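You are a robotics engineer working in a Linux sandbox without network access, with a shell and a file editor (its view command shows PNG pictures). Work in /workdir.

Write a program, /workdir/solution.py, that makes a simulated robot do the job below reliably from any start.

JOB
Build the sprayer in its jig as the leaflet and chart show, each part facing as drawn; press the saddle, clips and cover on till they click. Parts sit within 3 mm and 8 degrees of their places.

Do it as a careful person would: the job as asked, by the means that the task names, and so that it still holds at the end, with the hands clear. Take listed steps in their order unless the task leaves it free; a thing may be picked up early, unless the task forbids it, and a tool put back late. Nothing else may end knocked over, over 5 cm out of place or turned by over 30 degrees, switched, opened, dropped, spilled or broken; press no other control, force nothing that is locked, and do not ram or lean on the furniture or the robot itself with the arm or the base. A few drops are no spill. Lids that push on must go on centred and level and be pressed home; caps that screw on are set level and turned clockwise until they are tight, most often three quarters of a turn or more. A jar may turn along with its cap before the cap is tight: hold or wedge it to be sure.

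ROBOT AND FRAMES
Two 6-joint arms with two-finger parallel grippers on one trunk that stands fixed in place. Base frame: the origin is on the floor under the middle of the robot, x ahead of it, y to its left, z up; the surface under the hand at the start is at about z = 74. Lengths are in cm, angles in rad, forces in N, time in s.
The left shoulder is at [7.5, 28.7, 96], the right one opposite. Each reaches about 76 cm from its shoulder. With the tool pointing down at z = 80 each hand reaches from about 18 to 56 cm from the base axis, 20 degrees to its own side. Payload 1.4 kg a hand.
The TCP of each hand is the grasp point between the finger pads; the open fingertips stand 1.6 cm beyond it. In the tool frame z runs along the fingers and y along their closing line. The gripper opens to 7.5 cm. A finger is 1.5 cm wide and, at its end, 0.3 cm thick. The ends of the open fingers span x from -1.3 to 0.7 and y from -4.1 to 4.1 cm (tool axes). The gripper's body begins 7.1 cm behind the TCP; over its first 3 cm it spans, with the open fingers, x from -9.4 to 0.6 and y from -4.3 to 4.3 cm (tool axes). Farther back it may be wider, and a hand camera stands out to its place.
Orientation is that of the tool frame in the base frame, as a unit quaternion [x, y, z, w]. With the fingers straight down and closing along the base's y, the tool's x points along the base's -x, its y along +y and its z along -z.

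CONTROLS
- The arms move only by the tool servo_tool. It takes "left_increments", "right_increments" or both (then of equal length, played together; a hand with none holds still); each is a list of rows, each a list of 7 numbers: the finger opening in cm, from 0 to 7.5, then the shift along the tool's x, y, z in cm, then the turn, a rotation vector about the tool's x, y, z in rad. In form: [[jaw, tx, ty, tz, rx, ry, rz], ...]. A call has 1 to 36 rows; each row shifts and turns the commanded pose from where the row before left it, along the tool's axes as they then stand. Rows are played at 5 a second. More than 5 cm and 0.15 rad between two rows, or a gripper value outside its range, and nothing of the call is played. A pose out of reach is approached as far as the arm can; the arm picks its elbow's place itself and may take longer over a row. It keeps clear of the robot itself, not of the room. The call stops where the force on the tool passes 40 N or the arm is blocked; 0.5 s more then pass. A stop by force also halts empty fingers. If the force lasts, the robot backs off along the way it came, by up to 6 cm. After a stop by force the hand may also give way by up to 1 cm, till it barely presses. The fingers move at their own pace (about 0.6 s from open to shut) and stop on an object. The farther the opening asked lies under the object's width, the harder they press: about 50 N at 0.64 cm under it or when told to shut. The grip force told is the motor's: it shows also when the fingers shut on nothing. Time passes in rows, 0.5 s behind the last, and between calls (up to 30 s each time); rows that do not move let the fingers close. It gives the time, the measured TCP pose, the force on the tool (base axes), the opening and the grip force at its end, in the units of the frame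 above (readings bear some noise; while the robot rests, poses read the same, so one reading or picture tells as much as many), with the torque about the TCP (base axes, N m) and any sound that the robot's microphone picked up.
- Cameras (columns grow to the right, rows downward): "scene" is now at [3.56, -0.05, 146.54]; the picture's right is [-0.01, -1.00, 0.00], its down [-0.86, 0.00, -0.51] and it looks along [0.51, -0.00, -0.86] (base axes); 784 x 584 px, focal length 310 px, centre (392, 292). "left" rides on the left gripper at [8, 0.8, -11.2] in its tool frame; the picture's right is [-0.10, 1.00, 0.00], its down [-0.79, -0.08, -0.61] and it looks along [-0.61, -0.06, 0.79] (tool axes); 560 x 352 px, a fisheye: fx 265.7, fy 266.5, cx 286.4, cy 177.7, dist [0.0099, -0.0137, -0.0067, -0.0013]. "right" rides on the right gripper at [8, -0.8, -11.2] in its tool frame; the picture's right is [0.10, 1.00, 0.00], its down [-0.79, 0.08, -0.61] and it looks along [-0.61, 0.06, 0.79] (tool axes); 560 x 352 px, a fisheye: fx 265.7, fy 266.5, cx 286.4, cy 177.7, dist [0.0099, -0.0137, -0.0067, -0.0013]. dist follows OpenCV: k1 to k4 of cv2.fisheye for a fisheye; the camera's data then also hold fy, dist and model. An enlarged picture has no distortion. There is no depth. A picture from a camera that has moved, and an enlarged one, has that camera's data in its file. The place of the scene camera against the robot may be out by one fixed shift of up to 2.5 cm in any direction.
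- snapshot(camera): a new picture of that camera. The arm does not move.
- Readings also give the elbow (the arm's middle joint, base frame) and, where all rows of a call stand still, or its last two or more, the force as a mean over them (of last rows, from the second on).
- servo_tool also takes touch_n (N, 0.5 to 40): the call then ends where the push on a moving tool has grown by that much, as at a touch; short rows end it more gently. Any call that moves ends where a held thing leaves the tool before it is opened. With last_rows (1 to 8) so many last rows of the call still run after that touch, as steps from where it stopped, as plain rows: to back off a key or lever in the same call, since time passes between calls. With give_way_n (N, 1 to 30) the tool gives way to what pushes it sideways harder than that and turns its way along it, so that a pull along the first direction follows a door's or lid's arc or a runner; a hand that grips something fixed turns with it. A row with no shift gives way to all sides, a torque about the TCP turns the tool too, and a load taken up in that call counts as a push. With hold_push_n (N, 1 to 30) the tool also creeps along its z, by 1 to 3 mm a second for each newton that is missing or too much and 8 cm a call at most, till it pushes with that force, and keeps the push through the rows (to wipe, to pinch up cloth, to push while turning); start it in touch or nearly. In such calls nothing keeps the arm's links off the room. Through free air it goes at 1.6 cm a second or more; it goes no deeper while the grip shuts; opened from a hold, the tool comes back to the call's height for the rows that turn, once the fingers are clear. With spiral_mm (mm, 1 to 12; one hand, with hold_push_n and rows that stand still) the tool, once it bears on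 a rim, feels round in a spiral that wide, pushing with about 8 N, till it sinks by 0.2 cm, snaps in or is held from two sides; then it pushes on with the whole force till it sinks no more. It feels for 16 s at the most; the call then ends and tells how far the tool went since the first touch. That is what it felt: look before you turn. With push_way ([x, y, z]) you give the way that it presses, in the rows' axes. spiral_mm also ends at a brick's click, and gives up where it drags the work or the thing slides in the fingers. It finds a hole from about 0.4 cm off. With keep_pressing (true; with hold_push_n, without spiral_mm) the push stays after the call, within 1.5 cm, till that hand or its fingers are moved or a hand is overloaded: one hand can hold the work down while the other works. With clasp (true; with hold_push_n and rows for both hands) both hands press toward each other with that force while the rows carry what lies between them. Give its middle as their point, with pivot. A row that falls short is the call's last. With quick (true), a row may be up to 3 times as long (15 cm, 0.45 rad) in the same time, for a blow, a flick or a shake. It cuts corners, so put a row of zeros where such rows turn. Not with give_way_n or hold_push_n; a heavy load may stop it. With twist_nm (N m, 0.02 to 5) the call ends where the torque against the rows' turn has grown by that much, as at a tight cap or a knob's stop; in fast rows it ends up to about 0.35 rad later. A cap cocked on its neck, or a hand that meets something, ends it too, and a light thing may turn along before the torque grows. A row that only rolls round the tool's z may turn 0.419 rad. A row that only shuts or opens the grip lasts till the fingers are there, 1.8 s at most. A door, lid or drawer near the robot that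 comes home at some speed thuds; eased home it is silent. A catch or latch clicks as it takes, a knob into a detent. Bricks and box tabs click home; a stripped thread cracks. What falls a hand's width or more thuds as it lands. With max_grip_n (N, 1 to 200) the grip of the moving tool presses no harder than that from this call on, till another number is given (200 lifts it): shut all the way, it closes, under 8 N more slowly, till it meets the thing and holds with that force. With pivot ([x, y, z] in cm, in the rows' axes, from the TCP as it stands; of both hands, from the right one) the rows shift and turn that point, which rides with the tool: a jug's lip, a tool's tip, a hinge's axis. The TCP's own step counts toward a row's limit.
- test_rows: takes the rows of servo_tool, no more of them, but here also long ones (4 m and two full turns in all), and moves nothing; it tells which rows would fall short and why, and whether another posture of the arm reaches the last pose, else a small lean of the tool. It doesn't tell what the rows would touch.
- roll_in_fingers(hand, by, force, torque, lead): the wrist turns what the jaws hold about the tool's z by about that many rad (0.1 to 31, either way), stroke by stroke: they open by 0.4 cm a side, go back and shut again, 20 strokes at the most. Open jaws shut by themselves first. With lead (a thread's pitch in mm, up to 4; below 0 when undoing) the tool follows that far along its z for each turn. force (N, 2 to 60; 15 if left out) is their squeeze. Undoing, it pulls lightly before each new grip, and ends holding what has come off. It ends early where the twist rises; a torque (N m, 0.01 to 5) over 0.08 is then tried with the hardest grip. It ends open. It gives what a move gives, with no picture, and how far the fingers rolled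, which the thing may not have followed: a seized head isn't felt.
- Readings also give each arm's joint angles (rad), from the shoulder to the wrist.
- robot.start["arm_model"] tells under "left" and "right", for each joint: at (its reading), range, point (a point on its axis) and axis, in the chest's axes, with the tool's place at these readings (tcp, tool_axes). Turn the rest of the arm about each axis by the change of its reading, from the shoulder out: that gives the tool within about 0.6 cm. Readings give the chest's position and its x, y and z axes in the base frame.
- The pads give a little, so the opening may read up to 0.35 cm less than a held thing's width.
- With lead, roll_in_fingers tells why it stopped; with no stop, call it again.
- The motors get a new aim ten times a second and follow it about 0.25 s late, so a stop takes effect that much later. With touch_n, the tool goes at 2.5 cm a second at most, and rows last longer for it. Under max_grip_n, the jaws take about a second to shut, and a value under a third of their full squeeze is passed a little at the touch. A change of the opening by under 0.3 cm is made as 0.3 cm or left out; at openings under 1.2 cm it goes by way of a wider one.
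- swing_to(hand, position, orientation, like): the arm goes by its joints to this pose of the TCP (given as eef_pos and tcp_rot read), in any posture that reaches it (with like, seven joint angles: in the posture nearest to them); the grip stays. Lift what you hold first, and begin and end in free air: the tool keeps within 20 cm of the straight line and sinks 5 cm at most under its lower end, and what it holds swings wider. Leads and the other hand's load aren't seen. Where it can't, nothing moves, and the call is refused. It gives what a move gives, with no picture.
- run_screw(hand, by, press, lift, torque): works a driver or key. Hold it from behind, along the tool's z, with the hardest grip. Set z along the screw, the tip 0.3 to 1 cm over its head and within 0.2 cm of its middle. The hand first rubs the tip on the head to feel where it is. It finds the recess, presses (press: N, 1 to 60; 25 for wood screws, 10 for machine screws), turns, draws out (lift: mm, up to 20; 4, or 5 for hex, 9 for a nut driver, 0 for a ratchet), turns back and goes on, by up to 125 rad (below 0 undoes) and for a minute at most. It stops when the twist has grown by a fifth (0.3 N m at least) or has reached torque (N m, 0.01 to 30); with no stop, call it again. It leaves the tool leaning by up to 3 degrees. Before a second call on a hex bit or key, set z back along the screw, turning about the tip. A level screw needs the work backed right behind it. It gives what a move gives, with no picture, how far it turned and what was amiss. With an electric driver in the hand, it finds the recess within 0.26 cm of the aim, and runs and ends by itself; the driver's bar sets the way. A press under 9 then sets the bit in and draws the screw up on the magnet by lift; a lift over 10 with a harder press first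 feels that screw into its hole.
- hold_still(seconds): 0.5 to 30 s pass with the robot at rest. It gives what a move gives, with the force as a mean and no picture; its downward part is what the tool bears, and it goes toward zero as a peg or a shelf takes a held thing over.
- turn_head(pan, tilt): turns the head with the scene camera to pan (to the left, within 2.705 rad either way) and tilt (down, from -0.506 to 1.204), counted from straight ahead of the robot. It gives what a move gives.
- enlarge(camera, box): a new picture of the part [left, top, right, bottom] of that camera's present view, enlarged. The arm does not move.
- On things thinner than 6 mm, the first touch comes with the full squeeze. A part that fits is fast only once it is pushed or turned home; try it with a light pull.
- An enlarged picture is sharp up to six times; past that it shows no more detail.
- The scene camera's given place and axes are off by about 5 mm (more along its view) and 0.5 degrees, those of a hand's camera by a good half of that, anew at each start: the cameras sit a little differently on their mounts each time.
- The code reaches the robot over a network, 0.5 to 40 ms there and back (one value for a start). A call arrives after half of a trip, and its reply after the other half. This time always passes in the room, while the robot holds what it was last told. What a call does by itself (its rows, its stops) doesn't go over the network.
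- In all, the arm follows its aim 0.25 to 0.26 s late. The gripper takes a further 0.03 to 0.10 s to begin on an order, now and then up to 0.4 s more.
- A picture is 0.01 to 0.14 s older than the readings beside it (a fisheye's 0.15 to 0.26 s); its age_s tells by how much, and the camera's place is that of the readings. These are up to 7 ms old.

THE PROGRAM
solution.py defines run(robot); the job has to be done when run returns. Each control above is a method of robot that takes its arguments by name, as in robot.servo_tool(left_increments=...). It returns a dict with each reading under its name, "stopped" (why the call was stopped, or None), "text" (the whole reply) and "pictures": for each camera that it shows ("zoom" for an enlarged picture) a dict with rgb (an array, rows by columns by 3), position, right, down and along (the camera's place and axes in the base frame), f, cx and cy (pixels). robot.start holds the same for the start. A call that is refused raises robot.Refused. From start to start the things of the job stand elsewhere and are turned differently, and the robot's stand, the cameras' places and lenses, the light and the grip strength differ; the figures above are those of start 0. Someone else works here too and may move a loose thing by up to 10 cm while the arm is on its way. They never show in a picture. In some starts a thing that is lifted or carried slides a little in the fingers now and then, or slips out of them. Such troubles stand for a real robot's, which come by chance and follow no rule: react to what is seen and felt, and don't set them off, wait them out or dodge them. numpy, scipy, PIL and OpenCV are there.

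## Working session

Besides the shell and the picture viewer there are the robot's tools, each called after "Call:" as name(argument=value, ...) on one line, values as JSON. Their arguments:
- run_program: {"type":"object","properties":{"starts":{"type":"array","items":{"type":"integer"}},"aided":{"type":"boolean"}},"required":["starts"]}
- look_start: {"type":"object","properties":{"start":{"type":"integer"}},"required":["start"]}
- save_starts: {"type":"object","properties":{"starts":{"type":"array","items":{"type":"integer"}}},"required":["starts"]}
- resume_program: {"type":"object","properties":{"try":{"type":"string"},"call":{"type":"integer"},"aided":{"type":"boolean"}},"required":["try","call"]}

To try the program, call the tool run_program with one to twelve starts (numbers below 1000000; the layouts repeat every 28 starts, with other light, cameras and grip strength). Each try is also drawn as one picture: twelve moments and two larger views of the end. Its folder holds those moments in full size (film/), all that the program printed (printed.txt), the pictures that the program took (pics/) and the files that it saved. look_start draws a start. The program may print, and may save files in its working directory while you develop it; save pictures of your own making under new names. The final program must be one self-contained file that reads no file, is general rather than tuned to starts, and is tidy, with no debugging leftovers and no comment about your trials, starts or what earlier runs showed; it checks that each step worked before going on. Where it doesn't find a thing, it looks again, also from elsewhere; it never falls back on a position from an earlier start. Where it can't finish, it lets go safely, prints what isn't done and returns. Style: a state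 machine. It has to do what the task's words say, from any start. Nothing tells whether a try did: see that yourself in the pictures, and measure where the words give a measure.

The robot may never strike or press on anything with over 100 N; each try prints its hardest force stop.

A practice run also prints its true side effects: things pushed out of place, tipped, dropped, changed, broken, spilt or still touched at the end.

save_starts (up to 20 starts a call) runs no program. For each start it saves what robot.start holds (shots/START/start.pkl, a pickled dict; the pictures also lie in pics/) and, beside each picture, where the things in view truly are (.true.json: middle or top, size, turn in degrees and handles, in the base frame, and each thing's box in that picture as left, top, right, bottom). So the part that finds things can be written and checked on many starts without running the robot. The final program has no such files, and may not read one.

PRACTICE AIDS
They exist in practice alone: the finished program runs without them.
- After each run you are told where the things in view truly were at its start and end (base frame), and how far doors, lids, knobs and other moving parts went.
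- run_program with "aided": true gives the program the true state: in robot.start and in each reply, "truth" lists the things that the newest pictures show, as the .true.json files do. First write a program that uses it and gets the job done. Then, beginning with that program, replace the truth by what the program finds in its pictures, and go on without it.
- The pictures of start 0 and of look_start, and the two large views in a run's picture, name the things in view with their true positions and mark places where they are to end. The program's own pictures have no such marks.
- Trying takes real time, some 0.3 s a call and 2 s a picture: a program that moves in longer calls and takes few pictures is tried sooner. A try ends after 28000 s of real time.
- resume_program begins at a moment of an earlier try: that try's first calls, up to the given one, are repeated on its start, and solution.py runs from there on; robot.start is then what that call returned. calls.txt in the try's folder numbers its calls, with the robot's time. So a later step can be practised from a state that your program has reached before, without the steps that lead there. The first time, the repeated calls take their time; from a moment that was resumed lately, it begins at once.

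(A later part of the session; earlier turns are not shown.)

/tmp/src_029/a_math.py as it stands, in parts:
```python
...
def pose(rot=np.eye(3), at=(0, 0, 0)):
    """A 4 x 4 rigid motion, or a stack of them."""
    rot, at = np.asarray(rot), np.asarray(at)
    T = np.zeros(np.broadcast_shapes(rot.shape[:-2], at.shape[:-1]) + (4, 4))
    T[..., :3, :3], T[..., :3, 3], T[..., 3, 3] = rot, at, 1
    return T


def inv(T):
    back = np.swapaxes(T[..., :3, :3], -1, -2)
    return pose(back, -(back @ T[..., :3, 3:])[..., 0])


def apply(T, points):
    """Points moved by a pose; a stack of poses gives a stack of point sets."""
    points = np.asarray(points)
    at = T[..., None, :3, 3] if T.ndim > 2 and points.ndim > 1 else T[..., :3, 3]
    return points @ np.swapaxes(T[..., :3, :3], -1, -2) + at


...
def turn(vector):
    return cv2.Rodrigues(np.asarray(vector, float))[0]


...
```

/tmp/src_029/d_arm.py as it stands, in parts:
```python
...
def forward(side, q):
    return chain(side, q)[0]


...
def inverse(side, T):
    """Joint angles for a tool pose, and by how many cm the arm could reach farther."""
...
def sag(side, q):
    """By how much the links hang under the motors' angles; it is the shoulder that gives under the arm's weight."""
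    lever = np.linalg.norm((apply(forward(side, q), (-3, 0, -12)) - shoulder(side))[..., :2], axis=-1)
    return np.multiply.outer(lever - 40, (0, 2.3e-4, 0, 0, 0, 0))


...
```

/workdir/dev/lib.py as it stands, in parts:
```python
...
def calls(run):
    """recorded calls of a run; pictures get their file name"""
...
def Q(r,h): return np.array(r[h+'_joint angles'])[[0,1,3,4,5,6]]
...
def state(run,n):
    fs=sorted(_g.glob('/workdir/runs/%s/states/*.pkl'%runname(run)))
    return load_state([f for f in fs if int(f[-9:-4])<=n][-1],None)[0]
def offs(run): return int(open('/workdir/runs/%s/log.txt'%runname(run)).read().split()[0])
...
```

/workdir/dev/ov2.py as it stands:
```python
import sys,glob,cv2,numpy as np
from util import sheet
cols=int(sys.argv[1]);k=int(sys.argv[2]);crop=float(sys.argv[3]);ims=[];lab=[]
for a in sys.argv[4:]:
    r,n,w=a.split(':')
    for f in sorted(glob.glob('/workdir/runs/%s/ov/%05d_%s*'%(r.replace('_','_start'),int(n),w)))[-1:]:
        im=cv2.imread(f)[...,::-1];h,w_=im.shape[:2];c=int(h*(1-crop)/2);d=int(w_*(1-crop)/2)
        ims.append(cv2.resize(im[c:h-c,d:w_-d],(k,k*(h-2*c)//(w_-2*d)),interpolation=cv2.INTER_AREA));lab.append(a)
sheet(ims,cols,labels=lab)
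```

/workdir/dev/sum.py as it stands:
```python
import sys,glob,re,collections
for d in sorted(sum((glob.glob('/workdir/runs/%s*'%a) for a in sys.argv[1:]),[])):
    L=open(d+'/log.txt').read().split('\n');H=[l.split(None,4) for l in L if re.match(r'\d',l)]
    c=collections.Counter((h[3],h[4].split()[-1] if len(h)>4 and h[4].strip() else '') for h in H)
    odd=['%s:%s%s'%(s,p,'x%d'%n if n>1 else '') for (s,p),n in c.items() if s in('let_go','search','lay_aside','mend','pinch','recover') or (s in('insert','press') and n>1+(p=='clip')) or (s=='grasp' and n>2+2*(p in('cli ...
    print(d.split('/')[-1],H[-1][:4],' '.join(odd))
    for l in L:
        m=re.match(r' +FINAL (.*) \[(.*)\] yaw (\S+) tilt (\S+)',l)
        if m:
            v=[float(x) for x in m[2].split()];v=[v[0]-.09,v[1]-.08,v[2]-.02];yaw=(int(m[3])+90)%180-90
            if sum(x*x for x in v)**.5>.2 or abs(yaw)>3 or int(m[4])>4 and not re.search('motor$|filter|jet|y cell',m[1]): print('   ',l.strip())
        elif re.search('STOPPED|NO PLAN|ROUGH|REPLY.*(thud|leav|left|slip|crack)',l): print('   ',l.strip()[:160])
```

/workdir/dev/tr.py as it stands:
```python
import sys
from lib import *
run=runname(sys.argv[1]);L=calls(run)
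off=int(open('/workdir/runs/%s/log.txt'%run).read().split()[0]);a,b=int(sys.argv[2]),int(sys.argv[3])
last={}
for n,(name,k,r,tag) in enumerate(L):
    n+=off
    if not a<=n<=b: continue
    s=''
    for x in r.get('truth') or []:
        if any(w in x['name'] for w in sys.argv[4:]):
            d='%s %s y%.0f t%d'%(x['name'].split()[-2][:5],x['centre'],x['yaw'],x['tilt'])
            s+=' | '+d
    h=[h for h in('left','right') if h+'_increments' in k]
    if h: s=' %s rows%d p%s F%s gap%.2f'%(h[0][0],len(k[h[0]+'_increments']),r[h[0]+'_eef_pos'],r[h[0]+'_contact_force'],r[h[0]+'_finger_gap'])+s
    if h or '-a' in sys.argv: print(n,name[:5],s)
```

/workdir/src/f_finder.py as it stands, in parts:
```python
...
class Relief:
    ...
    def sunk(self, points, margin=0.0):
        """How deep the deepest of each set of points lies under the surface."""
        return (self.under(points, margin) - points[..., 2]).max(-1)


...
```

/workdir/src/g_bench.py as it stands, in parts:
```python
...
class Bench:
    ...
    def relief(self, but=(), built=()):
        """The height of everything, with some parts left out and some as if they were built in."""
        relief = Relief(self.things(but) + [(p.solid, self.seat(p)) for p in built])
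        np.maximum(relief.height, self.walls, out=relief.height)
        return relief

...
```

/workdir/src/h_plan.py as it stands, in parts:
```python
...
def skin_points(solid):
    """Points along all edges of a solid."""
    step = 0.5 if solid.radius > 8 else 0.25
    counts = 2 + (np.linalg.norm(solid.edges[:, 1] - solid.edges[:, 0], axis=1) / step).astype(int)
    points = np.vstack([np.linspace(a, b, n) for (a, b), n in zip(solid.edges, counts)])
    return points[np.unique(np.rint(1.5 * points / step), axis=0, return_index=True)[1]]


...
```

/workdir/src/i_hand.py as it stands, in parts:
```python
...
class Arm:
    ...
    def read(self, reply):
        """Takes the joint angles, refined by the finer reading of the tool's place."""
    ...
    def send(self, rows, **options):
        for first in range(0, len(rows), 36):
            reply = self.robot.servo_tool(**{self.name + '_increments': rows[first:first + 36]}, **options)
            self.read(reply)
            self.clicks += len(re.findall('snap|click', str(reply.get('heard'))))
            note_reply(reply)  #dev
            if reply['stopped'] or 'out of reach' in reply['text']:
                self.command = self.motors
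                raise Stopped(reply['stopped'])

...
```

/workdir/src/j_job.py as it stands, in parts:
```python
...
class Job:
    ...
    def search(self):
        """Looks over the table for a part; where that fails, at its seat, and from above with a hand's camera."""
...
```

```bash
cd /workdir/dev; python3 sum.py 034 | cut -c1-260; cat brief.sh
```

```text
034_start35 ['1124', 't=1627', 'real=2204', 'finish'] recover:shell search:shell insert:boardx3 grasp:clipx7 recover:clip search:clip insert:clipx3 mend:clip grasp:saddlex3 insert:saddlex2 lay_aside:saddle lay_aside:cover recover:cover search:coverx3
    REPLY 172.80 stopped in row 10 (left hand): the held thing left the tool; the commanded pose is now the measured one [] ['stopped in row 10 (left hand): the hel
    STOPPED Stopped('stopped in row 10 (left hand): the held thing left the tool; the commanded pose is now the measured one') gap 0.00 [0.00 -0.90 0.50]
    REPLY 951.20 stopped in row 22 (right hand): the held thing left the tool; the commanded pose is now the measured one [] ['stopped in row 22 (right hand): the h
    STOPPED Stopped('stopped in row 22 (right hand): the held thing left the tool; the commanded pose is now the measured one') gap 0.00 [-0.70 0.20 0.30]
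    REPLY 1618.20 stopped in row 21 (right hand): the held thing left the tool; the commanded pose is now the measured one [] ['stopped in row 21 (right hand): the 
    STOPPED Stopped('stopped in row 21 (right hand): the held thing left the tool; the commanded pose is now the measured one') gap 0.00 [0.60 0.80 -0.70]
034_start36 ['1054', 't=1526', 'real=2087', 'finish'] grasp:clipx5 insert:boardx3 insert:clipx3 lay_aside:clip search:saddle mend:cover
    FINAL brass jet [0.10 0.07 -0.06] yaw 4 tilt 46
034_start43 ['673', 't=994', 'real=1413', 'finish'] recover:shell search:shell insert:boardx4 mend:board recover:board search:boardx5
    REPLY 167.40 stopped in row 6 (left hand): the held thing left the tool; the commanded pose is now the measured one [] ['stopped in row 6 (left hand): the held 
    STOPPED Stopped('stopped in row 6 (left hand): the held thing left the tool; the commanded pose is now the measured one') gap 0.00 [2.60 -0.40 -0.70]
    REPLY 904.50 stopped in row 4 (right hand): the held thing left the tool; the commanded pose is now the measured one [] ['stopped in row 4 (right hand): the hel
    STOPPED Stopped('stopped in row 4 (right hand): the held thing left the tool; the commanded pose is now the measured one') gap 0.40 [0.30 0.60 -1.20]
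    NO PLAN
    L w1.1 c5.6 [55.30 2.17 78.65] t36 az-83 r0 sl2.8 -> [43.09 49.06 77.66] t36 az-53 r0 sl12.4 table ROUGH
    L w1.0 c5.4 [55.26 2.10 78.52] t33 az-82 r0 sl2.2 -> [43.08 48.99 77.53] t33 az-53 r0 sl12.5 table ROUGH
    NO PLAN
    NO PLAN
034_start45 ['955', 't=1422', 'real=1895', 'finish'] search:valve mend:jetx3 press:jetx2 pinch:jet insert:boardx4 mend:cover
034_start46 ['994', 't=1459', 'real=1976', 'finish'] grasp:saddlex4 insert:boardx3 insert:switchx2 lay_aside:switch mend:clip mend:cover
    FINAL brass jet [0.10 -0.03 -0.06] yaw -4 tilt 114
034_start47 ['971', 't=1449', 'real=1939', 'finish'] insert:boardx4 insert:saddlex2 lay_aside:saddle mend:cover
034_start57 ['1192', 't=1778', 'real=2241', 'finish'] insert:valvex2 mend:valvex4 press:valvex3 insert:boardx4 mend:cover
    FINAL lamp board [0.24 0.22 0.03] yaw 1 tilt 0
034_start58 ['905', 't=1314', 'real=1764', 'finish'] insert:boardx3 grasp:saddlex3 mend:cover
    REPLY 1198.60 stopped in row 8 (left hand): the arm was blocked (hand on something outside); the commanded pose is now the measured one ['heard'] ['heard: snap'
    REPLY 1302.30 stopped in row 8 (left hand): the arm was blocked (hand on something outside); the commanded pose is now the measured one ['heard'] ['heard: snap'
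034_start61 ['833', 't=1242', 'real=1732', 'finish'] search:pump insert:boardx4 grasp:saddlex3 insert:saddlex2 mend:saddle
034_start62 ['945', 't=1394', 'real=1852', 'finish'] grasp:saddlex3 insert:boardx4 grasp:clipx5 mend:cover
    L w3.0 c1.7 [24.40 5.06 76.24] t21 az112 r0 sl10.2 -> [28.02 9.03 76.23] t21 az-158 r0 sl16.2 table ROUGH
    R w2.0 c2.0 [26.16 -34.32 76.55] t21 az-150 r0 sl22.3 -> [30.99 -8.98 76.53] t21 az-75 r0 sl13.8 table ROUGH
034_start70 ['1187', 't=2053', 'real=2714', 'finish'] search:pumpx4 grasp:switchx3 search:switch insert:boardx3 let_go:board insert:saddlex2 lay_aside:saddle mend:cover
    NO PLAN
    NO PLAN
    L w0.9 c1.2 [48.33 18.58 76.84] t0 az-172 r0 sl6.3 -> [32.50 16.71 75.83] t0 az-172 r0 sl21.1 table ROUGH
    L w1.7 c1.2 [47.06 19.46 76.87] t0 az-145 r0 sl7.8 -> [32.72 17.51 75.83] t0 az-145 r0 sl20.2 table ROUGH
034_start72 ['323', 't=831', 'real=1300', 'finish'] search:pumpx9
    R w1.9 c1.2 [55.74 -7.79 77.23] t21 az90 r0 sl3.0 -> [42.01 -1.02 76.23] t21 az120 r0 sl7.6 table ROUGH
#!/bin/bash
# brief.sh RUN from-pattern to-pattern
awk "/$2/{p=1} /$3/{if(p&&n++>0)exit} p" /workdir/runs/${1/_/_start}/log.txt | grep -E "^    [LR] w|TRUTH|CHECK|FINAL|inserted|STOPPED|NO PLAN|SLID|survey|(mend|press|pinch|let_go|lay_aside|recover|search) [a-z ]*$" | grep -vE "${4:-xxxx}" | sed -E 's/ real=[0-9]+//; s/ +/ /g; s/\b0\.([0-9])/.\1/g' | cut -c1-125
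```

```bash
cd /workdir/dev; ./brief.sh 034_35 "accept motor saddle" "zzzz" | head -30; echo; grep -E "FINAL|TRUTH shell" ../runs/034_start35/log.txt | cut -c1-100; awk '/carry vented cover/{p=1} p' ../runs/034_start35/log.txt | cut -c1-130 | head -75
```

```text
 FINAL motor saddle [.10 .06 .04] yaw 0 tilt 0
 R w1.5 c3.0 [51.47 -26.83 76.12] t30 az6 r0 sl16.1 -> [47.59 7.29 80.07] t30 az-1 r0 sl3.1 seat
1091 t=1610 lay_aside vented cover
 R w1.5 c7.8 [47.45 6.44 84.89] t30 az-4 r2 sl2.4 -> [45.18 -47.49 76.08] t30 az45 r0 sl13.0 table
 STOPPED Stopped('stopped in row 21 (right hand): the held thing left the tool; the commanded pose is now the measured one') 
1093 t=1618 recover vented cover
1095 t=1622 search vented cover
 survey: jig [50.67 6.31] boards [1, -1] missing ['vented cover']
1106 t=1627 search vented cover
 survey: jig [50.67 6.31] boards [1, -1] missing ['vented cover']
1115 t=1627 search vented cover
 survey: jig [50.67 6.31] boards [1, -1] missing ['vented cover']

    TRUTH shell [50.7, 7.0, 77.3] -90.00 0
    TRUTH shell [50.7, 7.0, 77.3] -90.00 0
    FINAL water pump [0.10 0.09 0.04] yaw -1 tilt 0
    FINAL pump motor [0.20 0.10 0.04] yaw 0 tilt 7
    FINAL inlet valve [0.17 0.06 -0.01] yaw 1 tilt 0
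    FINAL inline filter [0.14 0.07 0.04] yaw 0 tilt 22
    FINAL brass jet [0.17 0.07 -0.06] yaw 0 tilt 23
    FINAL lamp board [0.00 0.22 0.03] yaw 0 tilt 3
    FINAL trigger switch [0.057 0.067 -0.017] yaw -1 tilt 0
    FINAL battery cell [0.076 0.061 0.033] yaw 0 tilt 59
    FINAL charging board [0.045 -0.032 0.083] yaw 0 tilt 0
    FINAL control board [0.22 0.16 0.08] yaw 0 tilt 0
    FINAL far cell clip [0.07 0.16 -0.02] yaw 180 tilt 0
    FINAL near cell clip [0.078 0.061 -0.017] yaw 180 tilt 0
    FINAL motor saddle [0.10 0.06 0.04] yaw 0 tilt 0
1088 t=1604 real=2131 carry vented cover
    TRAVEL MISS [2.76 -6.26 1.25]
1090 t=1610 real=2141 align vented cover
    1091 held 0.12 [0.008 -0.032 0.005] [0.60 -2.90 0.10] n361 s-0.0%
1091 t=1610 real=2142 lay_aside vented cover
    R w1.5 c7.8 [47.45 6.44 84.89] t30 az-4 r2 sl2.4 -> [45.18 -47.49 76.08] t30 az45 r0 sl13.0 table
1092 t=1613 real=2147 carry vented cover
    REPLY 1618.20 stopped in row 21 (right hand): the held thing left the tool; the commanded pose is now the measured one [] ['st
    STOPPED Stopped('stopped in row 21 (right hand): the held thing left the tool; the commanded pose is now the measured one') ga
1093 t=1618 real=2155 recover vented cover
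1095 t=1622 real=2157 choose vented cover
1095 t=1622 real=2157 search vented cover
    TRAVEL MISS [-0.02 0.02 1.05]
    survey: jig [50.67 6.31] boards [1, -1] missing ['vented cover']
1106 t=1627 real=2173 choose vented cover
1106 t=1627 real=2173 search vented cover
    survey: jig [50.67 6.31] boards [1, -1] missing ['vented cover']
1115 t=1627 real=2188 choose vented cover
1115 t=1627 real=2188 search vented cover
    survey: jig [50.67 6.31] boards [1, -1] missing ['vented cover']
1124 t=1627 real=2204 finish vented cover
```

```bash
cd /workdir/dev; awk '/plan vented cover/{p=1} p' ../runs/034_start35/log.txt | cut -c1-130 | head -16; ls ../runs/034_start35/ov | tail -9; python3 ov2.py 3 430 1.0 034_35:1088:held 034_35:1091:held 034_35:1106:survey; python3 tr.py 034_start35 1084 1095 "vented cover" "water pump" 2>&1 | cut -c1-220 | head -20
```

```text
1076 t=1584 real=2115 plan vented cover
    R w1.5 c3.0 [51.47 -26.83 76.12] t30 az6 r0 sl16.1 -> [47.59 7.29 80.07] t30 az-1 r0 sl3.1 seat
1076 t=1584 real=2115 approach vented cover
    1079 sight 0.71 [0.11 0.21 -0.05] [-0.30 -0.10 -0.00]  s0.0%
    1081 sight 0.59 [-0.012 0.074 0.020] [0.10 0.10 0.20]  s-0.0%
    reach [-0.028 0.010 -0.048] [-0.20 -0.30 1.30] open 1.80
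1085 t=1600 real=2126 grasp vented cover
    gap 1.45 1.51 F [0.00 -0.10 2.20]
    1088 held 0.76 [-0.049 0.028 -0.026] [0.10 0.20 0.10] n362 s0.0%
1088 t=1604 real=2131 carry vented cover
    TRAVEL MISS [2.76 -6.26 1.25]
1090 t=1610 real=2141 align vented cover
    1091 held 0.12 [0.008 -0.032 0.005] [0.60 -2.90 0.10] n361 s-0.0%
1091 t=1610 real=2142 lay_aside vented cover
    R w1.5 c7.8 [47.45 6.44 84.89] t30 az-4 r2 sl2.4 -> [45.18 -47.49 76.08] t30 az45 r0 sl13.0 table
1092 t=1613 real=2147 carry vented cover
01074_placed0.jpg
01074_placed1.jpg
01079_sight.jpg
01081_sight.jpg
01088_held.jpg
01091_held.jpg
01106_survey.jpg
01115_survey.jpg
01124_survey.jpg
1084 servo  r rows2 p[52.28, -25.75, 76.27] F[-1.1, -1.2, 1.5] gap3.30 | water [56.8, 8.8, 78.1] y-90 t0 | vente [55.0, -26.5, 75.3] y-84 t0
1085 servo  r rows2 p[52.07, -25.63, 76.16] F[-0.2, -0.3, 1.3] gap3.30 | water [56.8, 8.8, 78.1] y-90 t0 | vente [55.0, -26.5, 75.3] y-84 t0
1086 servo  r rows3 p[52.03, -25.7, 76.15] F[0.0, -0.1, 2.2] gap1.45 | water [56.8, 8.8, 78.1] y-90 t0 | vente [55.0, -26.4, 75.3] y-84 t0
1087 servo  r rows6 p[51.67, -25.67, 78.35] F[0.4, 0.7, -0.7] gap1.45 | water [56.8, 8.8, 78.1] y-90 t0 | vente [54.7, -26.3, 77.5] y-84 t1
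1089 servo  r rows18 p[50.35, 2.07, 83.65] F[0.7, -9.0, 3.9] gap1.62 | water [56.8, 9.2, 78.5] y-91 t15 | vente [53.9, -0.8, 82.5] y-105 t14
1090 servo  r rows4 p[50.35, 2.07, 83.64] F[0.3, -8.3, 3.9] gap1.62 | water [56.8, 9.2, 78.6] y-92 t16 | vente [53.9, -0.8, 82.5] y-105 t14
1092 servo  r rows6 p[47.29, 7.54, 84.89] F[-0.4, 0.1, -0.8] gap1.45 | water [54.3, 10.6, 79.8] y176 t92 | vente [50.7, 6.4, 83.7] y-90 t1
1093 servo  r rows27 p[56.79, -24.45, 76.34] F[0.6, 0.8, -0.7] gap0.00 | water [54.4, 10.2, 79.8] y179 t90 | vente [58.3, -4.8, 79.8] y-16 t11
1094 servo  r rows4 p[56.8, -24.76, 76.13] F[0.0, -0.2, 0.3] gap0.00 | water [54.4, 10.2, 79.8] y179 t90 | vente [58.3, -4.8, 79.7] y-15 t12
1095 servo  r rows7 p[55.79, -26.1, 79.28] F[1.3, 1.0, -1.9] gap0.00 | water [54.4, 10.2, 79.8] y179 t90 | vente [58.3, -4.8, 79.7] y-15 t12
```

View /tmp/a.png

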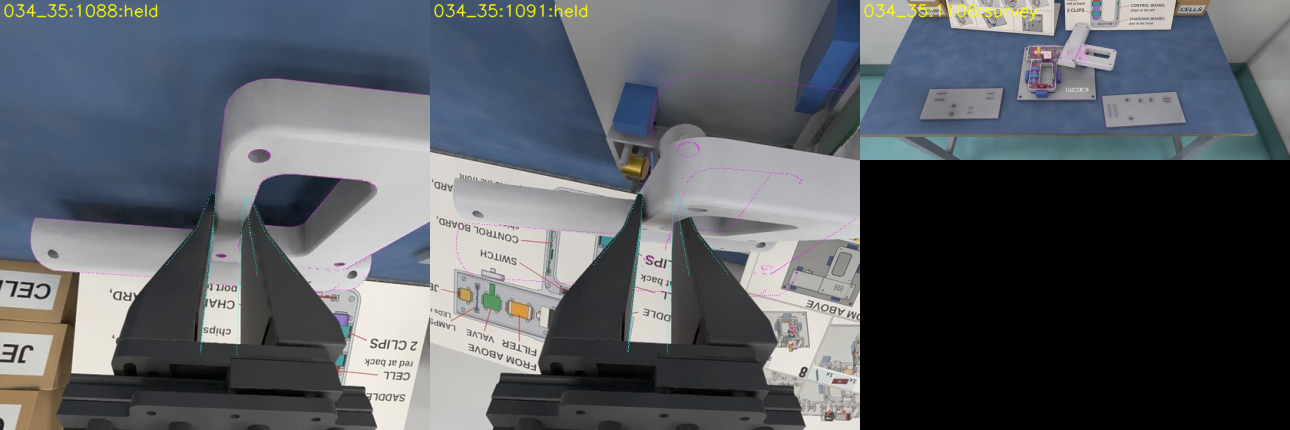

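```bash
cd /workdir/dev; cat > m_path.py <<'E'
from lib import *
import sys
run,n=sys.argv[1].replace('_','_start'),int(sys.argv[2])
L=calls(run);j=state(run,n-1);arm=j.arm;part=j.part
name,k,r,_=L[n-offs(run)];rows=k[arm.name+'_increments']
T=forward(arm.side,arm.command);rel=j.bench.relief([part]);pts=apply(inv(j.grip),skin_points(part.solid))
print('t',L[n-1-offs(run)][2]['t'],r['t'],len(rows),'T',arm.T[:3,3],'cmd',T[:3,3])
for row in rows:
    T=T@pose(turn(np.array(row[4:])),row[1:4]);q=inverse(arm.side,T)[0];W=forward(arm.side,q+sag(arm.side,q)+arm.offsets);P=apply(W,pts)
    print(W[:3,3].round(1),'low %.1f'%P[:,2].min(),'sunk %.1f %.1f'%(rel.sunk(P),rel.sunk(P,1.2)),q.round(2),'sl%.1f'%inverse(arm.side,T)[1])
print(Q(r,arm.name))
E
python3 m_path.py 034_35 1089
```

```text
Traceback (most recent call last):
  File "/workdir/dev/m_path.py", line 7, in <module>
    print('t',L[n-1-offs(run)][2]['t'],r['t'],len(rows),'T',arm.T[:3,3],'cmd',T[:3,3])
              ~~~~~~~~~~~~~~~~~~~^^^^^
KeyError: 't'
```

```bash
cd /workdir/dev; sed -i "s/L\[n-1-offs(run)\]\[2\]\['t'\]/[c[2]['t'] for c in L[:n-offs(run)] if 't' in c[2]][-1]/" m_path.py; python3 m_path.py 034_35 1089
```

```text
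t 1603.5 1608.5 18 T [ 51.138 -26.541  78.214] cmd [ 52.236 -25.56   79.054]
[ 51.3 -26.2  78.4] low 76.2 sunk -2.2 -2.2 [0.09 0.65 1.82 0.14 1.54 0.03] sl15.3
[ 51.8 -24.4  78.3] low 75.9 sunk -1.9 -1.9 [0.13 0.68 1.77 0.18 1.56 0.07] sl14.4
[ 52.6 -21.7  78.6] low 76.1 sunk -2.1 -2.1 [0.19 0.71 1.69 0.24 1.59 0.13] sl13.0
[ 53.1 -19.1  79.2] low 76.7 sunk -2.7 -2.7 [0.24 0.74 1.61 0.3  1.62 0.19] sl11.6
[ 53.4 -17.1  80.2] low 77.7 sunk -2.8 -2.7 [0.29 0.75 1.55 0.36 1.65 0.24] sl10.6
[ 53.5 -16.5  82.6] low 80.1 sunk -5.2 -2.2 [0.3  0.71 1.5  0.43 1.65 0.25] sl10.0
[ 53.6 -15.2  83.6] low 81.1 sunk -3.3 -2.1 [0.32 0.72 1.45 0.49 1.67 0.28] sl9.2
[ 53.5 -12.6  83.4] low 80.8 sunk -2.4 -1.4 [0.38 0.76 1.38 0.53 1.7  0.33] sl8.1
[53.3 -9.9 83.8] low 81.1 sunk -2.3 -1.7 [0.43 0.8  1.3  0.59 1.72 0.39] sl7.1
[53.  -7.  83.8] low 81.1 sunk -1.9 -1.8 [0.49 0.84 1.23 0.63 1.76 0.45] sl6.2
[52.4 -4.3 83.7] low 81.1 sunk -1.9 -1.8 [0.55 0.88 1.16 0.67 1.78 0.51] sl5.3
[51.6 -1.6 83.7] low 81.2 sunk -1.9 -1.8 [0.6  0.92 1.09 0.71 1.81 0.57] sl4.5
[50.6  1.1 83.7] low 81.3 sunk -2.0 -1.7 [0.66 0.95 1.02 0.75 1.84 0.63] sl3.8
[49.5  3.7 83.7] low 81.4 sunk -1.8 -1.7 [0.71 0.99 0.95 0.79 1.87 0.69] sl3.2
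[48.1  6.2 83.5] low 81.4 sunk -1.8 -1.8 [0.77 1.03 0.88 0.83 1.9  0.75] sl2.6
[47.4  7.3 82.8] low 80.8 sunk -1.2 -1.1 [0.8  1.05 0.87 0.83 1.92 0.78] sl2.5
[47.4  7.3 82. ] low 79.9 sunk -0.3 -0.3 [0.8  1.06 0.89 0.8  1.92 0.78] sl2.7
[47.4  7.3 82. ] low 79.9 sunk -0.3 -0.3 [0.8  1.06 0.89 0.8  1.92 0.78] sl2.7
[0.74  1.026 0.909 0.864 2.129 0.775]
```

```bash
cd /workdir/dev; python3 tr.py 034_start35 1087 1093 "lamp board" "brass jet" "lower shell" "inlet valve" | cut -c1-260; python3 - <<'E'
import glob,re
for d in sorted(glob.glob('/workdir/runs/0[23]*/log.txt')):
    L=open(d).read().split('\n')
    for i,l in enumerate(L):
        if re.search(r' align (vented cover|lower shell)',l):
            for x in L[i+1:i+3]:
                m=re.match(r' +\d+ held (\S+) \[(.*?)\] \[(.*?)\]',x)
                if m:
                    a=[abs(float(v)) for v in m[2].split()];b=[abs(float(v)) for v in m[3].split()]
                    if max(a)>.12 or max(b)>1 or float(m[1])<.4: print(d.split('/')[-2],l.split()[-1],x.strip()[:90])
        if 'TRAVEL MISS' in l and max(abs(float(v)) for v in re.search(r'\[(.*)\]',l)[1].split())>1.3: print(d.split('/')[-2],L[i-1][:60],l)
E
```

```text
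1087 servo  r rows6 p[51.67, -25.67, 78.35] F[0.4, 0.7, -0.7] gap1.45 | lower [50.8, 7.0, 77.3] y-90 t0 | inlet [56.0, 1.0, 78.2] y-91 t0 | lamp [56.7, -1.0, 78.0] y-90 t0 | brass [56.8, -2.8, 77.9] y-90 t23
1089 servo  r rows18 p[50.35, 2.07, 83.65] F[0.7, -9.0, 3.9] gap1.62 | lower [50.8, 7.1, 77.3] y-89 t0 | inlet [56.1, 1.1, 78.2] y-89 t0 | lamp [56.2, -0.5, 78.7] y-81 t55 | brass [57.0, -2.6, 77.9] y-88 t19
1090 servo  r rows4 p[50.35, 2.07, 83.64] F[0.3, -8.3, 3.9] gap1.62 | lower [50.8, 7.1, 77.3] y-89 t0 | inlet [56.1, 1.1, 78.2] y-89 t0 | lamp [56.2, -0.4, 78.7] y-81 t55 | brass [57.0, -2.6, 77.9] y-88 t19
1092 servo  r rows6 p[47.29, 7.54, 84.89] F[-0.4, 0.1, -0.8] gap1.45 | lower [50.8, 7.1, 77.3] y-89 t0 | inlet [56.1, 1.1, 78.2] y-89 t0 | lamp [56.5, -0.6, 78.5] y-84 t47 | brass [57.0, -2.6, 77.9] y-88 t20
1093 servo  r rows27 p[56.79, -24.45, 76.34] F[0.6, 0.8, -0.7] gap0.00 | lower [51.0, 6.9, 77.3] y-90 t0 | inlet [56.2, 1.0, 78.2] y-90 t0 | lamp [59.3, 1.5, 77.7] y0 t42 | brass [57.1, -2.8, 77.9] y-78 t18
024_start1 shell 119 held 0.83 [-0.19 0.00 0.09] [-0.00 0.80 -0.10] n559 s0.0%
024_start1 cover 986 held 0.56 [-0.04 -0.01 -0.16] [1.00 3.80 -0.10] n321 s-0.0%
024_start3 shell 76 held 0.83 [-0.053 -0.003 0.023] [-0.10 3.80 -0.20] n572 s-0.0%
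025_start3 cover 1135 held 0.70 [0.006 -0.003 -0.053] [0.10 3.40 -0.10] n393 s-0.0%
025_start3 cover 1155 held 0.77 [-0.009 0.001 -0.044] [0.10 2.90 -0.20] n354 s0.0%
027_start11     TRUTH vented cover [0.00 -0.03 0.21] yaw 0 tilt 0     TRAVEL MISS [-0.41 0.25 -1.32]
027_start11     1147 base 0.70 [0.15 -0.01 0.08] [0.50 0.90 0.10] n109 s     TRAVEL MISS [-0.59 -0.12 -1.62]
027_start11     1218 base 0.72 [0.04 0.06 0.23] [-0.20 1.00 0.30] n117 s     TRAVEL MISS [-0.30 0.15 -1.59]
027_start11     TRUTH vented cover [0.00 0.07 0.21] yaw 0 tilt 0     TRAVEL MISS [0.01 -0.03 1.49]
027_start11     1285 base 0.67 [-0.11 0.01 0.43] [-0.10 0.80 -0.20] n99      TRAVEL MISS [-0.54 -0.06 -1.64]
027_start12 464 t=704 real=1026 search brass jet     TRAVEL MISS [-1.77 -0.20 -1.25]
027_start12 506 t=758 real=1095 carry brass jet     TRAVEL MISS [-0.30 -0.43 -1.62]
029_start0     922 base 0.72 [0.14 -0.04 0.02] [0.10 -0.10 -0.30] n767      TRAVEL MISS [-0.89 0.45 -1.60]
029_start15 shell 88 held 0.72 [-0.030 -0.021 0.059] [-1.40 0.30 -1.10] n319 s0.0%
029_start15     759 base 0.72 [0.11 0.04 0.09] [-0.30 0.10 0.00] n953 s0     TRAVEL MISS [-0.38 -0.08 -1.37]
029_start15     946 base 0.62 [-0.16 -0.16 0.09] [-0.00 0.00 -0.20] n863     TRAVEL MISS [-1.51 0.73 -2.55]
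029_start15     964 base 0.60 [-0.06 -0.12 0.05] [-0.10 0.10 -0.60] n901     TRAVEL MISS [-1.52 0.84 -2.51]
029_start15     986 base 0.62 [0.01 -0.29 0.04] [-0.10 0.10 -0.80] n918      TRAVEL MISS [-1.87 0.73 -3.08]
029_start15     1049 base 0.74 [-0.14 0.13 0.06] [-0.30 -0.20 -0.20] n99     TRAVEL MISS [-0.39 -0.42 -1.82]
029_start18     1090 base 0.80 [0.012 0.012 0.040] [-0.10 0.00 0.00] n79     TRAVEL MISS [-0.89 0.30 -1.70]
029_start18     TRUTH vented cover [0.10 0.17 0.21] yaw -1 tilt 0     TRAVEL MISS [-0.68 0.51 -1.57]
029_start18     1186 base 0.51 [0.08 0.09 0.04] [0.00 -0.10 0.00] n26 s0     TRAVEL MISS [-0.39 0.15 -1.81]
029_start40 457 t=664 real=947 pinch brass jet     TRAVEL MISS [-5.30 -3.01 -4.37]
029_start40 526 t=775 real=1092 pinch brass jet     TRAVEL MISS [-4.46 -2.43 -1.04]
029_start40 536 t=790 real=1109 check brass jet     TRAVEL MISS [-3.40 -2.95 -1.31]
029_start42 cover 921 held 0.43 [-0.26 -0.02 -0.02] [0.20 0.10 -0.00] n313 s0.0%
031_start15     959 base 0.58 [-0.31 -0.08 0.04] [-0.20 0.20 0.10] n915      TRAVEL MISS [-0.65 0.44 -2.34]
031_start15     1032 base 0.60 [0.13 -0.02 0.09] [-0.20 0.00 -0.10] n119     TRAVEL MISS [-0.04 -0.01 -1.31]
032_start38 996 t=1388 real=1860 approach motor saddle     TRAVEL MISS [-0.41 0.23 -1.33]
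032_start38 cover 1110 held 0.68 [-0.034 0.001 -0.004] [0.00 4.30 -0.20] n382 s0.0%
032_start68 170 t=287 real=476 carry water pump     TRAVEL MISS [-0.81 0.40 -1.32]
034_start35 1088 t=1604 real=2131 carry vented cover     TRAVEL MISS [2.76 -6.26 1.25]
034_start35 cover 1091 held 0.12 [0.008 -0.032 0.005] [0.60 -2.90 0.10] n361 s-0.0%
034_start57     1189 base 0.61 [-0.10 0.01 0.05] [0.40 -0.10 -0.40] n185     TRAVEL MISS [-0.32 -0.25 -1.42]
```

```bash
cd /workdir/dev; awk '/plan control board/{p=1} p' ../runs/034_start43/log.txt | cut -c1-140 | head -90 | grep -v "base 0"
```

```text
545 t=812 real=1109 plan control board
    R w0.2 c4.0 [43.95 -29.10 78.36] t23 az0 r0 sl20.2 -> [53.19 -1.93 80.23] t23 az-0 r0 sl2.5 seat
545 t=812 real=1109 approach control board
    547 sight 0.39 [-0.22 0.22 0.02] [-0.00 -0.20 0.00]  s0.0%
    549 sight 0.37 [-0.013 -0.027 0.010] [-0.20 -0.20 -0.00]  s-0.1%
    reach [-0.034 -0.004 0.036] [0.10 0.40 0.30] open 1.80
558 t=828 real=1124 grasp control board
    gap 0.08 0.16 F [0.30 0.30 0.10]
    561 held 0.75 [-0.15 0.01 -0.07] [-0.20 -0.30 0.00] n38 s0.0%
561 t=832 real=1129 carry control board
562 t=836 real=1132 align control board
    563 held 0.74 [0.007 -0.016 -0.001] [0.30 -0.00 -0.10] n39 s0.0%
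    align [0.04 0.16 -1.00] [0.34 0.64 0.45]
    569 held 0.74 [-0.005 -0.003 0.005] [-0.10 0.00 0.10] n39 s0.0%
    align [0.03 -0.10 0.02] [-0.32 0.12 -0.09]
574 t=847 real=1151 insert control board
      step [0.06 0.00 1.28] [1.60 1.40 -1.00]
      step [0.03 0.01 1.04] [-1.10 -0.70 0.60]
      step [0.08 0.06 0.84] [0.30 0.40 0.10]
      step [0.12 0.02 0.65] [-0.60 0.20 0.20]
      step [0.16 0.12 0.58] [0.90 0.40 1.20]
      push [0.03 0.06 0.14] [-0.10 0.20 1.70]
    583 held 0.59 [0.10 0.03 0.05] [-0.40 0.30 -0.10] n21 s0.0%
    inserted rise 0.00 [0.00 0.02 0.15]
583 t=859 real=1167 release control board
    released 0.96 [0.003 -0.005 -0.087]
    TRUTH control board [0.42 0.16 0.28] yaw 0 tilt 11
587 t=865 real=1173 check control board
    592 placed0 0.85 [0.32 0.09 0.28] [1.90 -10.60 0.40] n351 s-0.1%
    CHECK control board 0.43 10.79
    596 placed0 0.72 [0.32 0.12 0.28] [3.30 -10.70 0.50] n687 s0.1%
    CHECK control board 0.44 11.20
596 t=882 real=1198 mend control board
596 t=882 real=1198 press control board
    press right [56.56 -1.96 81.18] t30 az15 r0 sl3.1
    touch [0.07 0.01 0.20] [-0.40 -0.90 0.20]
    push 4 [-0.60 -0.28 0.78] [1.60 0.70 2.90] 0
    REPLY 904.50 stopped in row 4 (right hand): the held thing left the tool; the commanded pose is now the measured one [] ['stopped in row
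    STOPPED Stopped('stopped in row 4 (right hand): the held thing left the tool; the commanded pose is now the measured one') gap 0.40 [0.3
606 t=904 real=1221 recover control board
608 t=908 real=1224 choose control board
608 t=908 real=1225 check control board
    613 placed0 0.24 [0.18 0.12 -0.61] [-25.20 4.40 3.00] n267 s0.1%
    CHECK control board 0.64 25.75
    617 placed0 0.16 [-0.08 -0.01 -0.33] [-10.00 2.10 -1.10] n504 s0.1%
    CHECK control board 0.33 10.23
617 t=926 real=1254 search control board
    survey: jig [59.86 -2.76] boards [1, -1] missing []
627 t=934 real=1277 choose control board
627 t=934 real=1277 plan control board
    NO PLAN
627 t=934 real=1278 search control board
    survey: jig [59.86 -2.76] boards [1, -1] missing []
636 t=934 real=1302 choose control board
636 t=934 real=1302 plan control board
    L w1.1 c5.6 [55.30 2.17 78.65] t36 az-83 r0 sl2.8 -> [43.09 49.06 77.66] t36 az-53 r0 sl12.4 table ROUGH
636 t=934 real=1306 approach control board
    638 sight -0.19 [0.30 -0.03 0.03] [179.20 -17.30 -0.10]  s-0.0%
638 t=959 real=1317 look_again control board
    640 sight -0.14 [-0.27 -0.03 0.07] [-178.90 17.00 0.60]  s-0.0%
640 t=963 real=1322 search control board
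    survey: jig [59.86 -2.76] boards [1, -1] missing []
650 t=968 real=1343 choose control board
650 t=968 real=1343 plan control board
    L w1.0 c5.4 [55.26 2.10 78.52] t33 az-82 r0 sl2.2 -> [43.08 48.99 77.53] t33 az-53 r0 sl12.5 table ROUGH
650 t=968 real=1348 approach control board
    652 sight -0.17 [-0.52 0.16 -0.03] [179.20 -16.90 0.30]  s-0.0%
652 t=985 real=1360 look_again control board
    654 sight -0.14 [-0.24 -0.08 0.01] [-179.10 17.30 0.10]  s-0.0%
654 t=988 real=1365 search control board
    survey: jig [59.86 -2.76] boards [1, -1] missing []
664 t=994 real=1389 choose control board
664 t=994 real=1389 plan control board
    NO PLAN
664 t=994 real=1389 search control board
    survey: jig [59.86 -2.76] boards [1, -1] missing []
673 t=994 real=1412 choose control board
673 t=994 real=1412 plan control board
    NO PLAN
673 t=994 real=1413 finish control board
```

```bash
cd /workdir/dev; ./brief.sh 034_72 "set_up" "zzz" | head -24; echo; ./brief.sh 034_70 "set_up" "accept water" | head -40;  ./brief.sh 034_70 "plan trigger" "accept trigger" | head -40
```

```text
41 t=72 survey 
 survey: jig [60.20 -4.59] boards [-1, 1] missing ['water pump']
51 t=77 search water pump
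 survey: jig [60.20 -4.59] boards [1, -1] missing ['water pump']
 R w1.9 c1.2 [55.74 -7.79 77.23] t21 az90 r0 sl3.0 -> [42.01 -1.02 76.23] t21 az120 r0 sl7.6 table ROUGH
 TRUTH far cell clip [-21.83 -36.64 -2.42] yaw 31 tilt 90
 L w1.5 c8.2 [65.37 29.00 77.22] t55 az-1 r0 sl11.3 -> [59.04 -3.58 78.87] t52 az-1 r0 sl4.9 seat
 inserted rise .00 [-.14 .05 .17]
 TRUTH shell [60.8, -3.0, 77.3] -90.00 0
 CHECK lower shell .06 .16
 TRUTH shell [60.8, -3.0, 77.3] -90.00 0
151 t=351 search water pump
 survey: jig [60.20 -4.59] boards [1, -1] missing []
 CHECK water pump 5.37 96.83
 CHECK water pump 5.13 117.66
170 t=388 search water pump
 survey: jig [60.20 -4.59] boards [1, -1] missing []
 CHECK water pump 4.99 96.10
 CHECK water pump 5.34 94.51
190 t=432 search water pump
 survey: jig [60.20 -4.59] boards [1, -1] missing []
 CHECK water pump 4.59 111.35
 CHECK water pump 4.43 89.00
209 t=468 search water pump

41 t=80 survey 
 survey: jig [50.21 13.43] boards [1, -1] missing ['water pump']
51 t=85 search water pump
 survey: jig [50.21 13.43] boards [1, -1] missing ['water pump']
 L w2.6 c15.8 [69.28 16.42 77.40] t48 az7 r2 sl3.1 -> [46.12 31.50 77.72] t30 az15 r0 sl21.1 table
67 t=163 search water pump
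 survey: jig [50.21 13.43] boards [1, -1] missing ['water pump']
 NO PLAN
106 t=296 search water pump
 survey: jig [50.21 13.43] boards [1, -1] missing ['water pump']
 L w2.6 c9.2 [38.68 25.51 78.83] t37 az-80 r6 sl20.6 -> [34.00 18.02 76.47] t49 az-90 r0 sl26.1 table
 L w2.6 c11.8 [37.72 23.91 78.37] t51 az-15 r18 sl37.0 -> [33.58 14.42 77.50] t41 az75 r0 sl12.4 table
 L w2.6 c8.7 [39.60 24.71 77.40] t45 az-88 r0 sl19.5 -> [33.91 15.68 77.40] t34 az75 r0 sl14.8 table
141 t=414 search water pump
 survey: jig [50.21 13.43] boards [1, -1] missing ['water pump']
 NO PLAN
 L w2.8 c20.6 [47.20 18.89 77.44] t22 az23 r5 sl15.1 -> [36.45 -25.05 76.57] t41 az-60 r0 sl3.1 table
 R w2.8 c20.2 [47.50 17.85 77.48] t52 az80 r21 sl3.2 -> [36.88 -25.57 76.91] t4 az-75 r0 sl22.2 table
 L w0.9 c1.2 [48.33 18.58 76.84] t0 az-172 r0 sl6.3 -> [32.50 16.71 75.83] t0 az-172 r0 sl21.1 table ROUGH
 L w1.7 c1.2 [47.06 19.46 76.87] t0 az-145 r0 sl7.8 -> [32.72 17.51 75.83] t0 az-145 r0 sl20.2 table ROUGH
 L w2.8 c20.4 [48.62 19.56 77.04] t5 az-127 r5 sl5.2 -> [35.15 35.55 76.76] t8 az-105 r0 sl19.8 table
 R w0.6 c15.2 [46.51 19.25 77.64] t53 az39 r2 sl6.0 -> [37.40 -27.49 77.37] t45 az105 r0 sl12.7 table
 L w0.6 c9.8 [46.61 19.40 76.83] t45 az35 r4 sl20.3 -> [34.88 34.80 77.56] t45 az60 r0 sl31.7 table
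 R w0.6 c16.9 [46.24 19.12 77.26] t53 az38 r4 sl6.0 -> [37.27 -27.01 77.86] t45 az105 r0 sl13.1 table
 L w2.8 c20.1 [48.39 19.49 77.27] t23 az-41 r5 sl14.8 -> [35.09 35.34 76.70] t0 az-105 r0 sl21.5 table
 L w0.6 c8.8 [48.06 19.66 77.37] t39 az76 r39 sl3.6 -> [33.00 17.41 76.13] t38 az-90 r0 sl27.0 table
 R w2.8 c21.6 [47.72 18.98 76.98] t48 az38 r1 sl3.9 -> [36.76 -25.12 76.94] t19 az-75 r0 sl21.4 table
 TRUTH trigger switch [1.06 -49.89 -1.72] yaw -71 tilt 0
242 t=720 search trigger switch
 survey: jig [50.21 13.43] boards [1, -1] missing []
 L w1.5 c7.6 [54.45 43.64 77.20] t55 az3 r0 sl19.9 -> [49.00 14.38 78.87] t52 az2 r0 sl23.0 seat
 inserted rise .00 [.008 .033 .012]
 TRUTH shell [50.9, 12.1, 77.3] -90.00 0
 CHECK lower shell .06 .09
 TRUTH shell [50.9, 12.1, 77.3] -90.00 0
 R w2.6 c5.9 [37.89 -28.10 77.02] t15 az-72 r0 sl21.6 -> [43.70 3.47 77.22] t15 az60 r0 sl4.8 table
 TRUTH water pump [-12.60 -11.31 -1.76] yaw -32 tilt 0
 L w2.6 c1.9 [44.57 5.14 78.21] t15 az-120 r0 sl6.8 -> [56.18 17.00 80.08] t15 az-88 r0 sl3.3 seat
 inserted rise .00 [-.029 .012 .012]
 TRUTH water pump [.000 .087 .040] yaw 0 tilt 0
 L w2.8 c20.6 [47.20 18.89 77.44] t22 az23 r5 sl15.1 -> [36.45 -25.05 76.57] t41 az-60 r0 sl3.1 table
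 R w2.8 c20.2 [47.50 17.85 77.48] t52 az80 r21 sl3.2 -> [36.88 -25.57 76.91] t4 az-75 r0 sl22.2 table
 L w0.9 c1.2 [48.33 18.58 76.84] t0 az-172 r0 sl6.3 -> [32.50 16.71 75.83] t0 az-172 r0 sl21.1 table ROUGH
 L w1.7 c1.2 [47.06 19.46 76.87] t0 az-145 r0 sl7.8 -> [32.72 17.51 75.83] t0 az-145 r0 sl20.2 table ROUGH
 L w2.8 c20.4 [48.62 19.56 77.04] t5 az-127 r5 sl5.2 -> [35.15 35.55 76.76] t8 az-105 r0 sl19.8 table
 R w0.6 c15.2 [46.51 19.25 77.64] t53 az39 r2 sl6.0 -> [37.40 -27.49 77.37] t45 az105 r0 sl12.7 table
 L w0.6 c9.8 [46.61 19.40 76.83] t45 az35 r4 sl20.3 -> [34.88 34.80 77.56] t45 az60 r0 sl31.7 table
 R w0.6 c16.9 [46.24 19.12 77.26] t53 az38 r4 sl6.0 -> [37.27 -27.01 77.86] t45 az105 r0 sl13.1 table
 L w2.8 c20.1 [48.39 19.49 77.27] t23 az-41 r5 sl14.8 -> [35.09 35.34 76.70] t0 az-105 r0 sl21.5 table
 L w0.6 c8.8 [48.06 19.66 77.37] t39 az76 r39 sl3.6 -> [33.00 17.41 76.13] t38 az-90 r0 sl27.0 table
 R w2.8 c21.6 [47.72 18.98 76.98] t48 az38 r1 sl3.9 -> [36.76 -25.12 76.94] t19 az-75 r0 sl21.4 table
 TRUTH trigger switch [1.06 -49.89 -1.72] yaw -71 tilt 0
242 t=720 search trigger switch
 survey: jig [50.21 13.43] boards [1, -1] missing []
 L w1.5 c7.6 [54.45 43.64 77.20] t55 az3 r0 sl19.9 -> [49.00 14.38 78.87] t52 az2 r0 sl23.0 seat
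 inserted rise .00 [.008 .033 .012]
 TRUTH shell [50.9, 12.1, 77.3] -90.00 0
 CHECK lower shell .06 .09
 TRUTH shell [50.9, 12.1, 77.3] -90.00 0
 R w2.6 c5.9 [37.89 -28.10 77.02] t15 az-72 r0 sl21.6 -> [43.70 3.47 77.22] t15 az60 r0 sl4.8 table
 TRUTH water pump [-12.60 -11.31 -1.76] yaw -32 tilt 0
 L w2.6 c1.9 [44.57 5.14 78.21] t15 az-120 r0 sl6.8 -> [56.18 17.00 80.08] t15 az-88 r0 sl3.3 seat
 inserted rise .00 [-.029 .012 .012]
 TRUTH water pump [.000 .087 .040] yaw 0 tilt 0
 CHECK water pump .05 .95
 FINAL water pump [.000 .087 .040] yaw 0 tilt 0
 L w4.2 c4.6 [36.31 28.64 77.12] t7 az106 r0 sl19.9 -> [54.13 20.33 79.33] t7 az1 r0 sl2.7 seat
 inserted rise .00 [-.000 -.040 .039]
 TRUTH pump motor [.20 -.00 .04] yaw 0 tilt 128
 CHECK pump motor .10 1.03
 FINAL pump motor [.20 -.00 .04] yaw 0 tilt 128
 L w2.2 c5.8 [26.64 41.29 76.82] t15 az-120 r0 sl20.6 -> [44.13 4.22 77.82] t15 az60 r0 sl5.5 table
 TRUTH inlet valve [-11.24 -2.34 -2.21] yaw 239 tilt 0
 L w2.2 c1.6 [44.10 4.32 77.55] t23 az-120 r0 sl7.5 -> [56.22 7.69 79.77] t22 az2 r0 sl2.7 seat
 inserted rise .00 [-.04 .03 .53]
 inserted rise .00 [.03 .05 .49]
 inserted rise .00 [-.23 .00 .51]
 inserted rise .00 [.28 .07 -.19]
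 TRUTH inlet valve [.16 -.04 -.01] yaw 0 tilt 0
 CHECK inlet valve .05 .62
```

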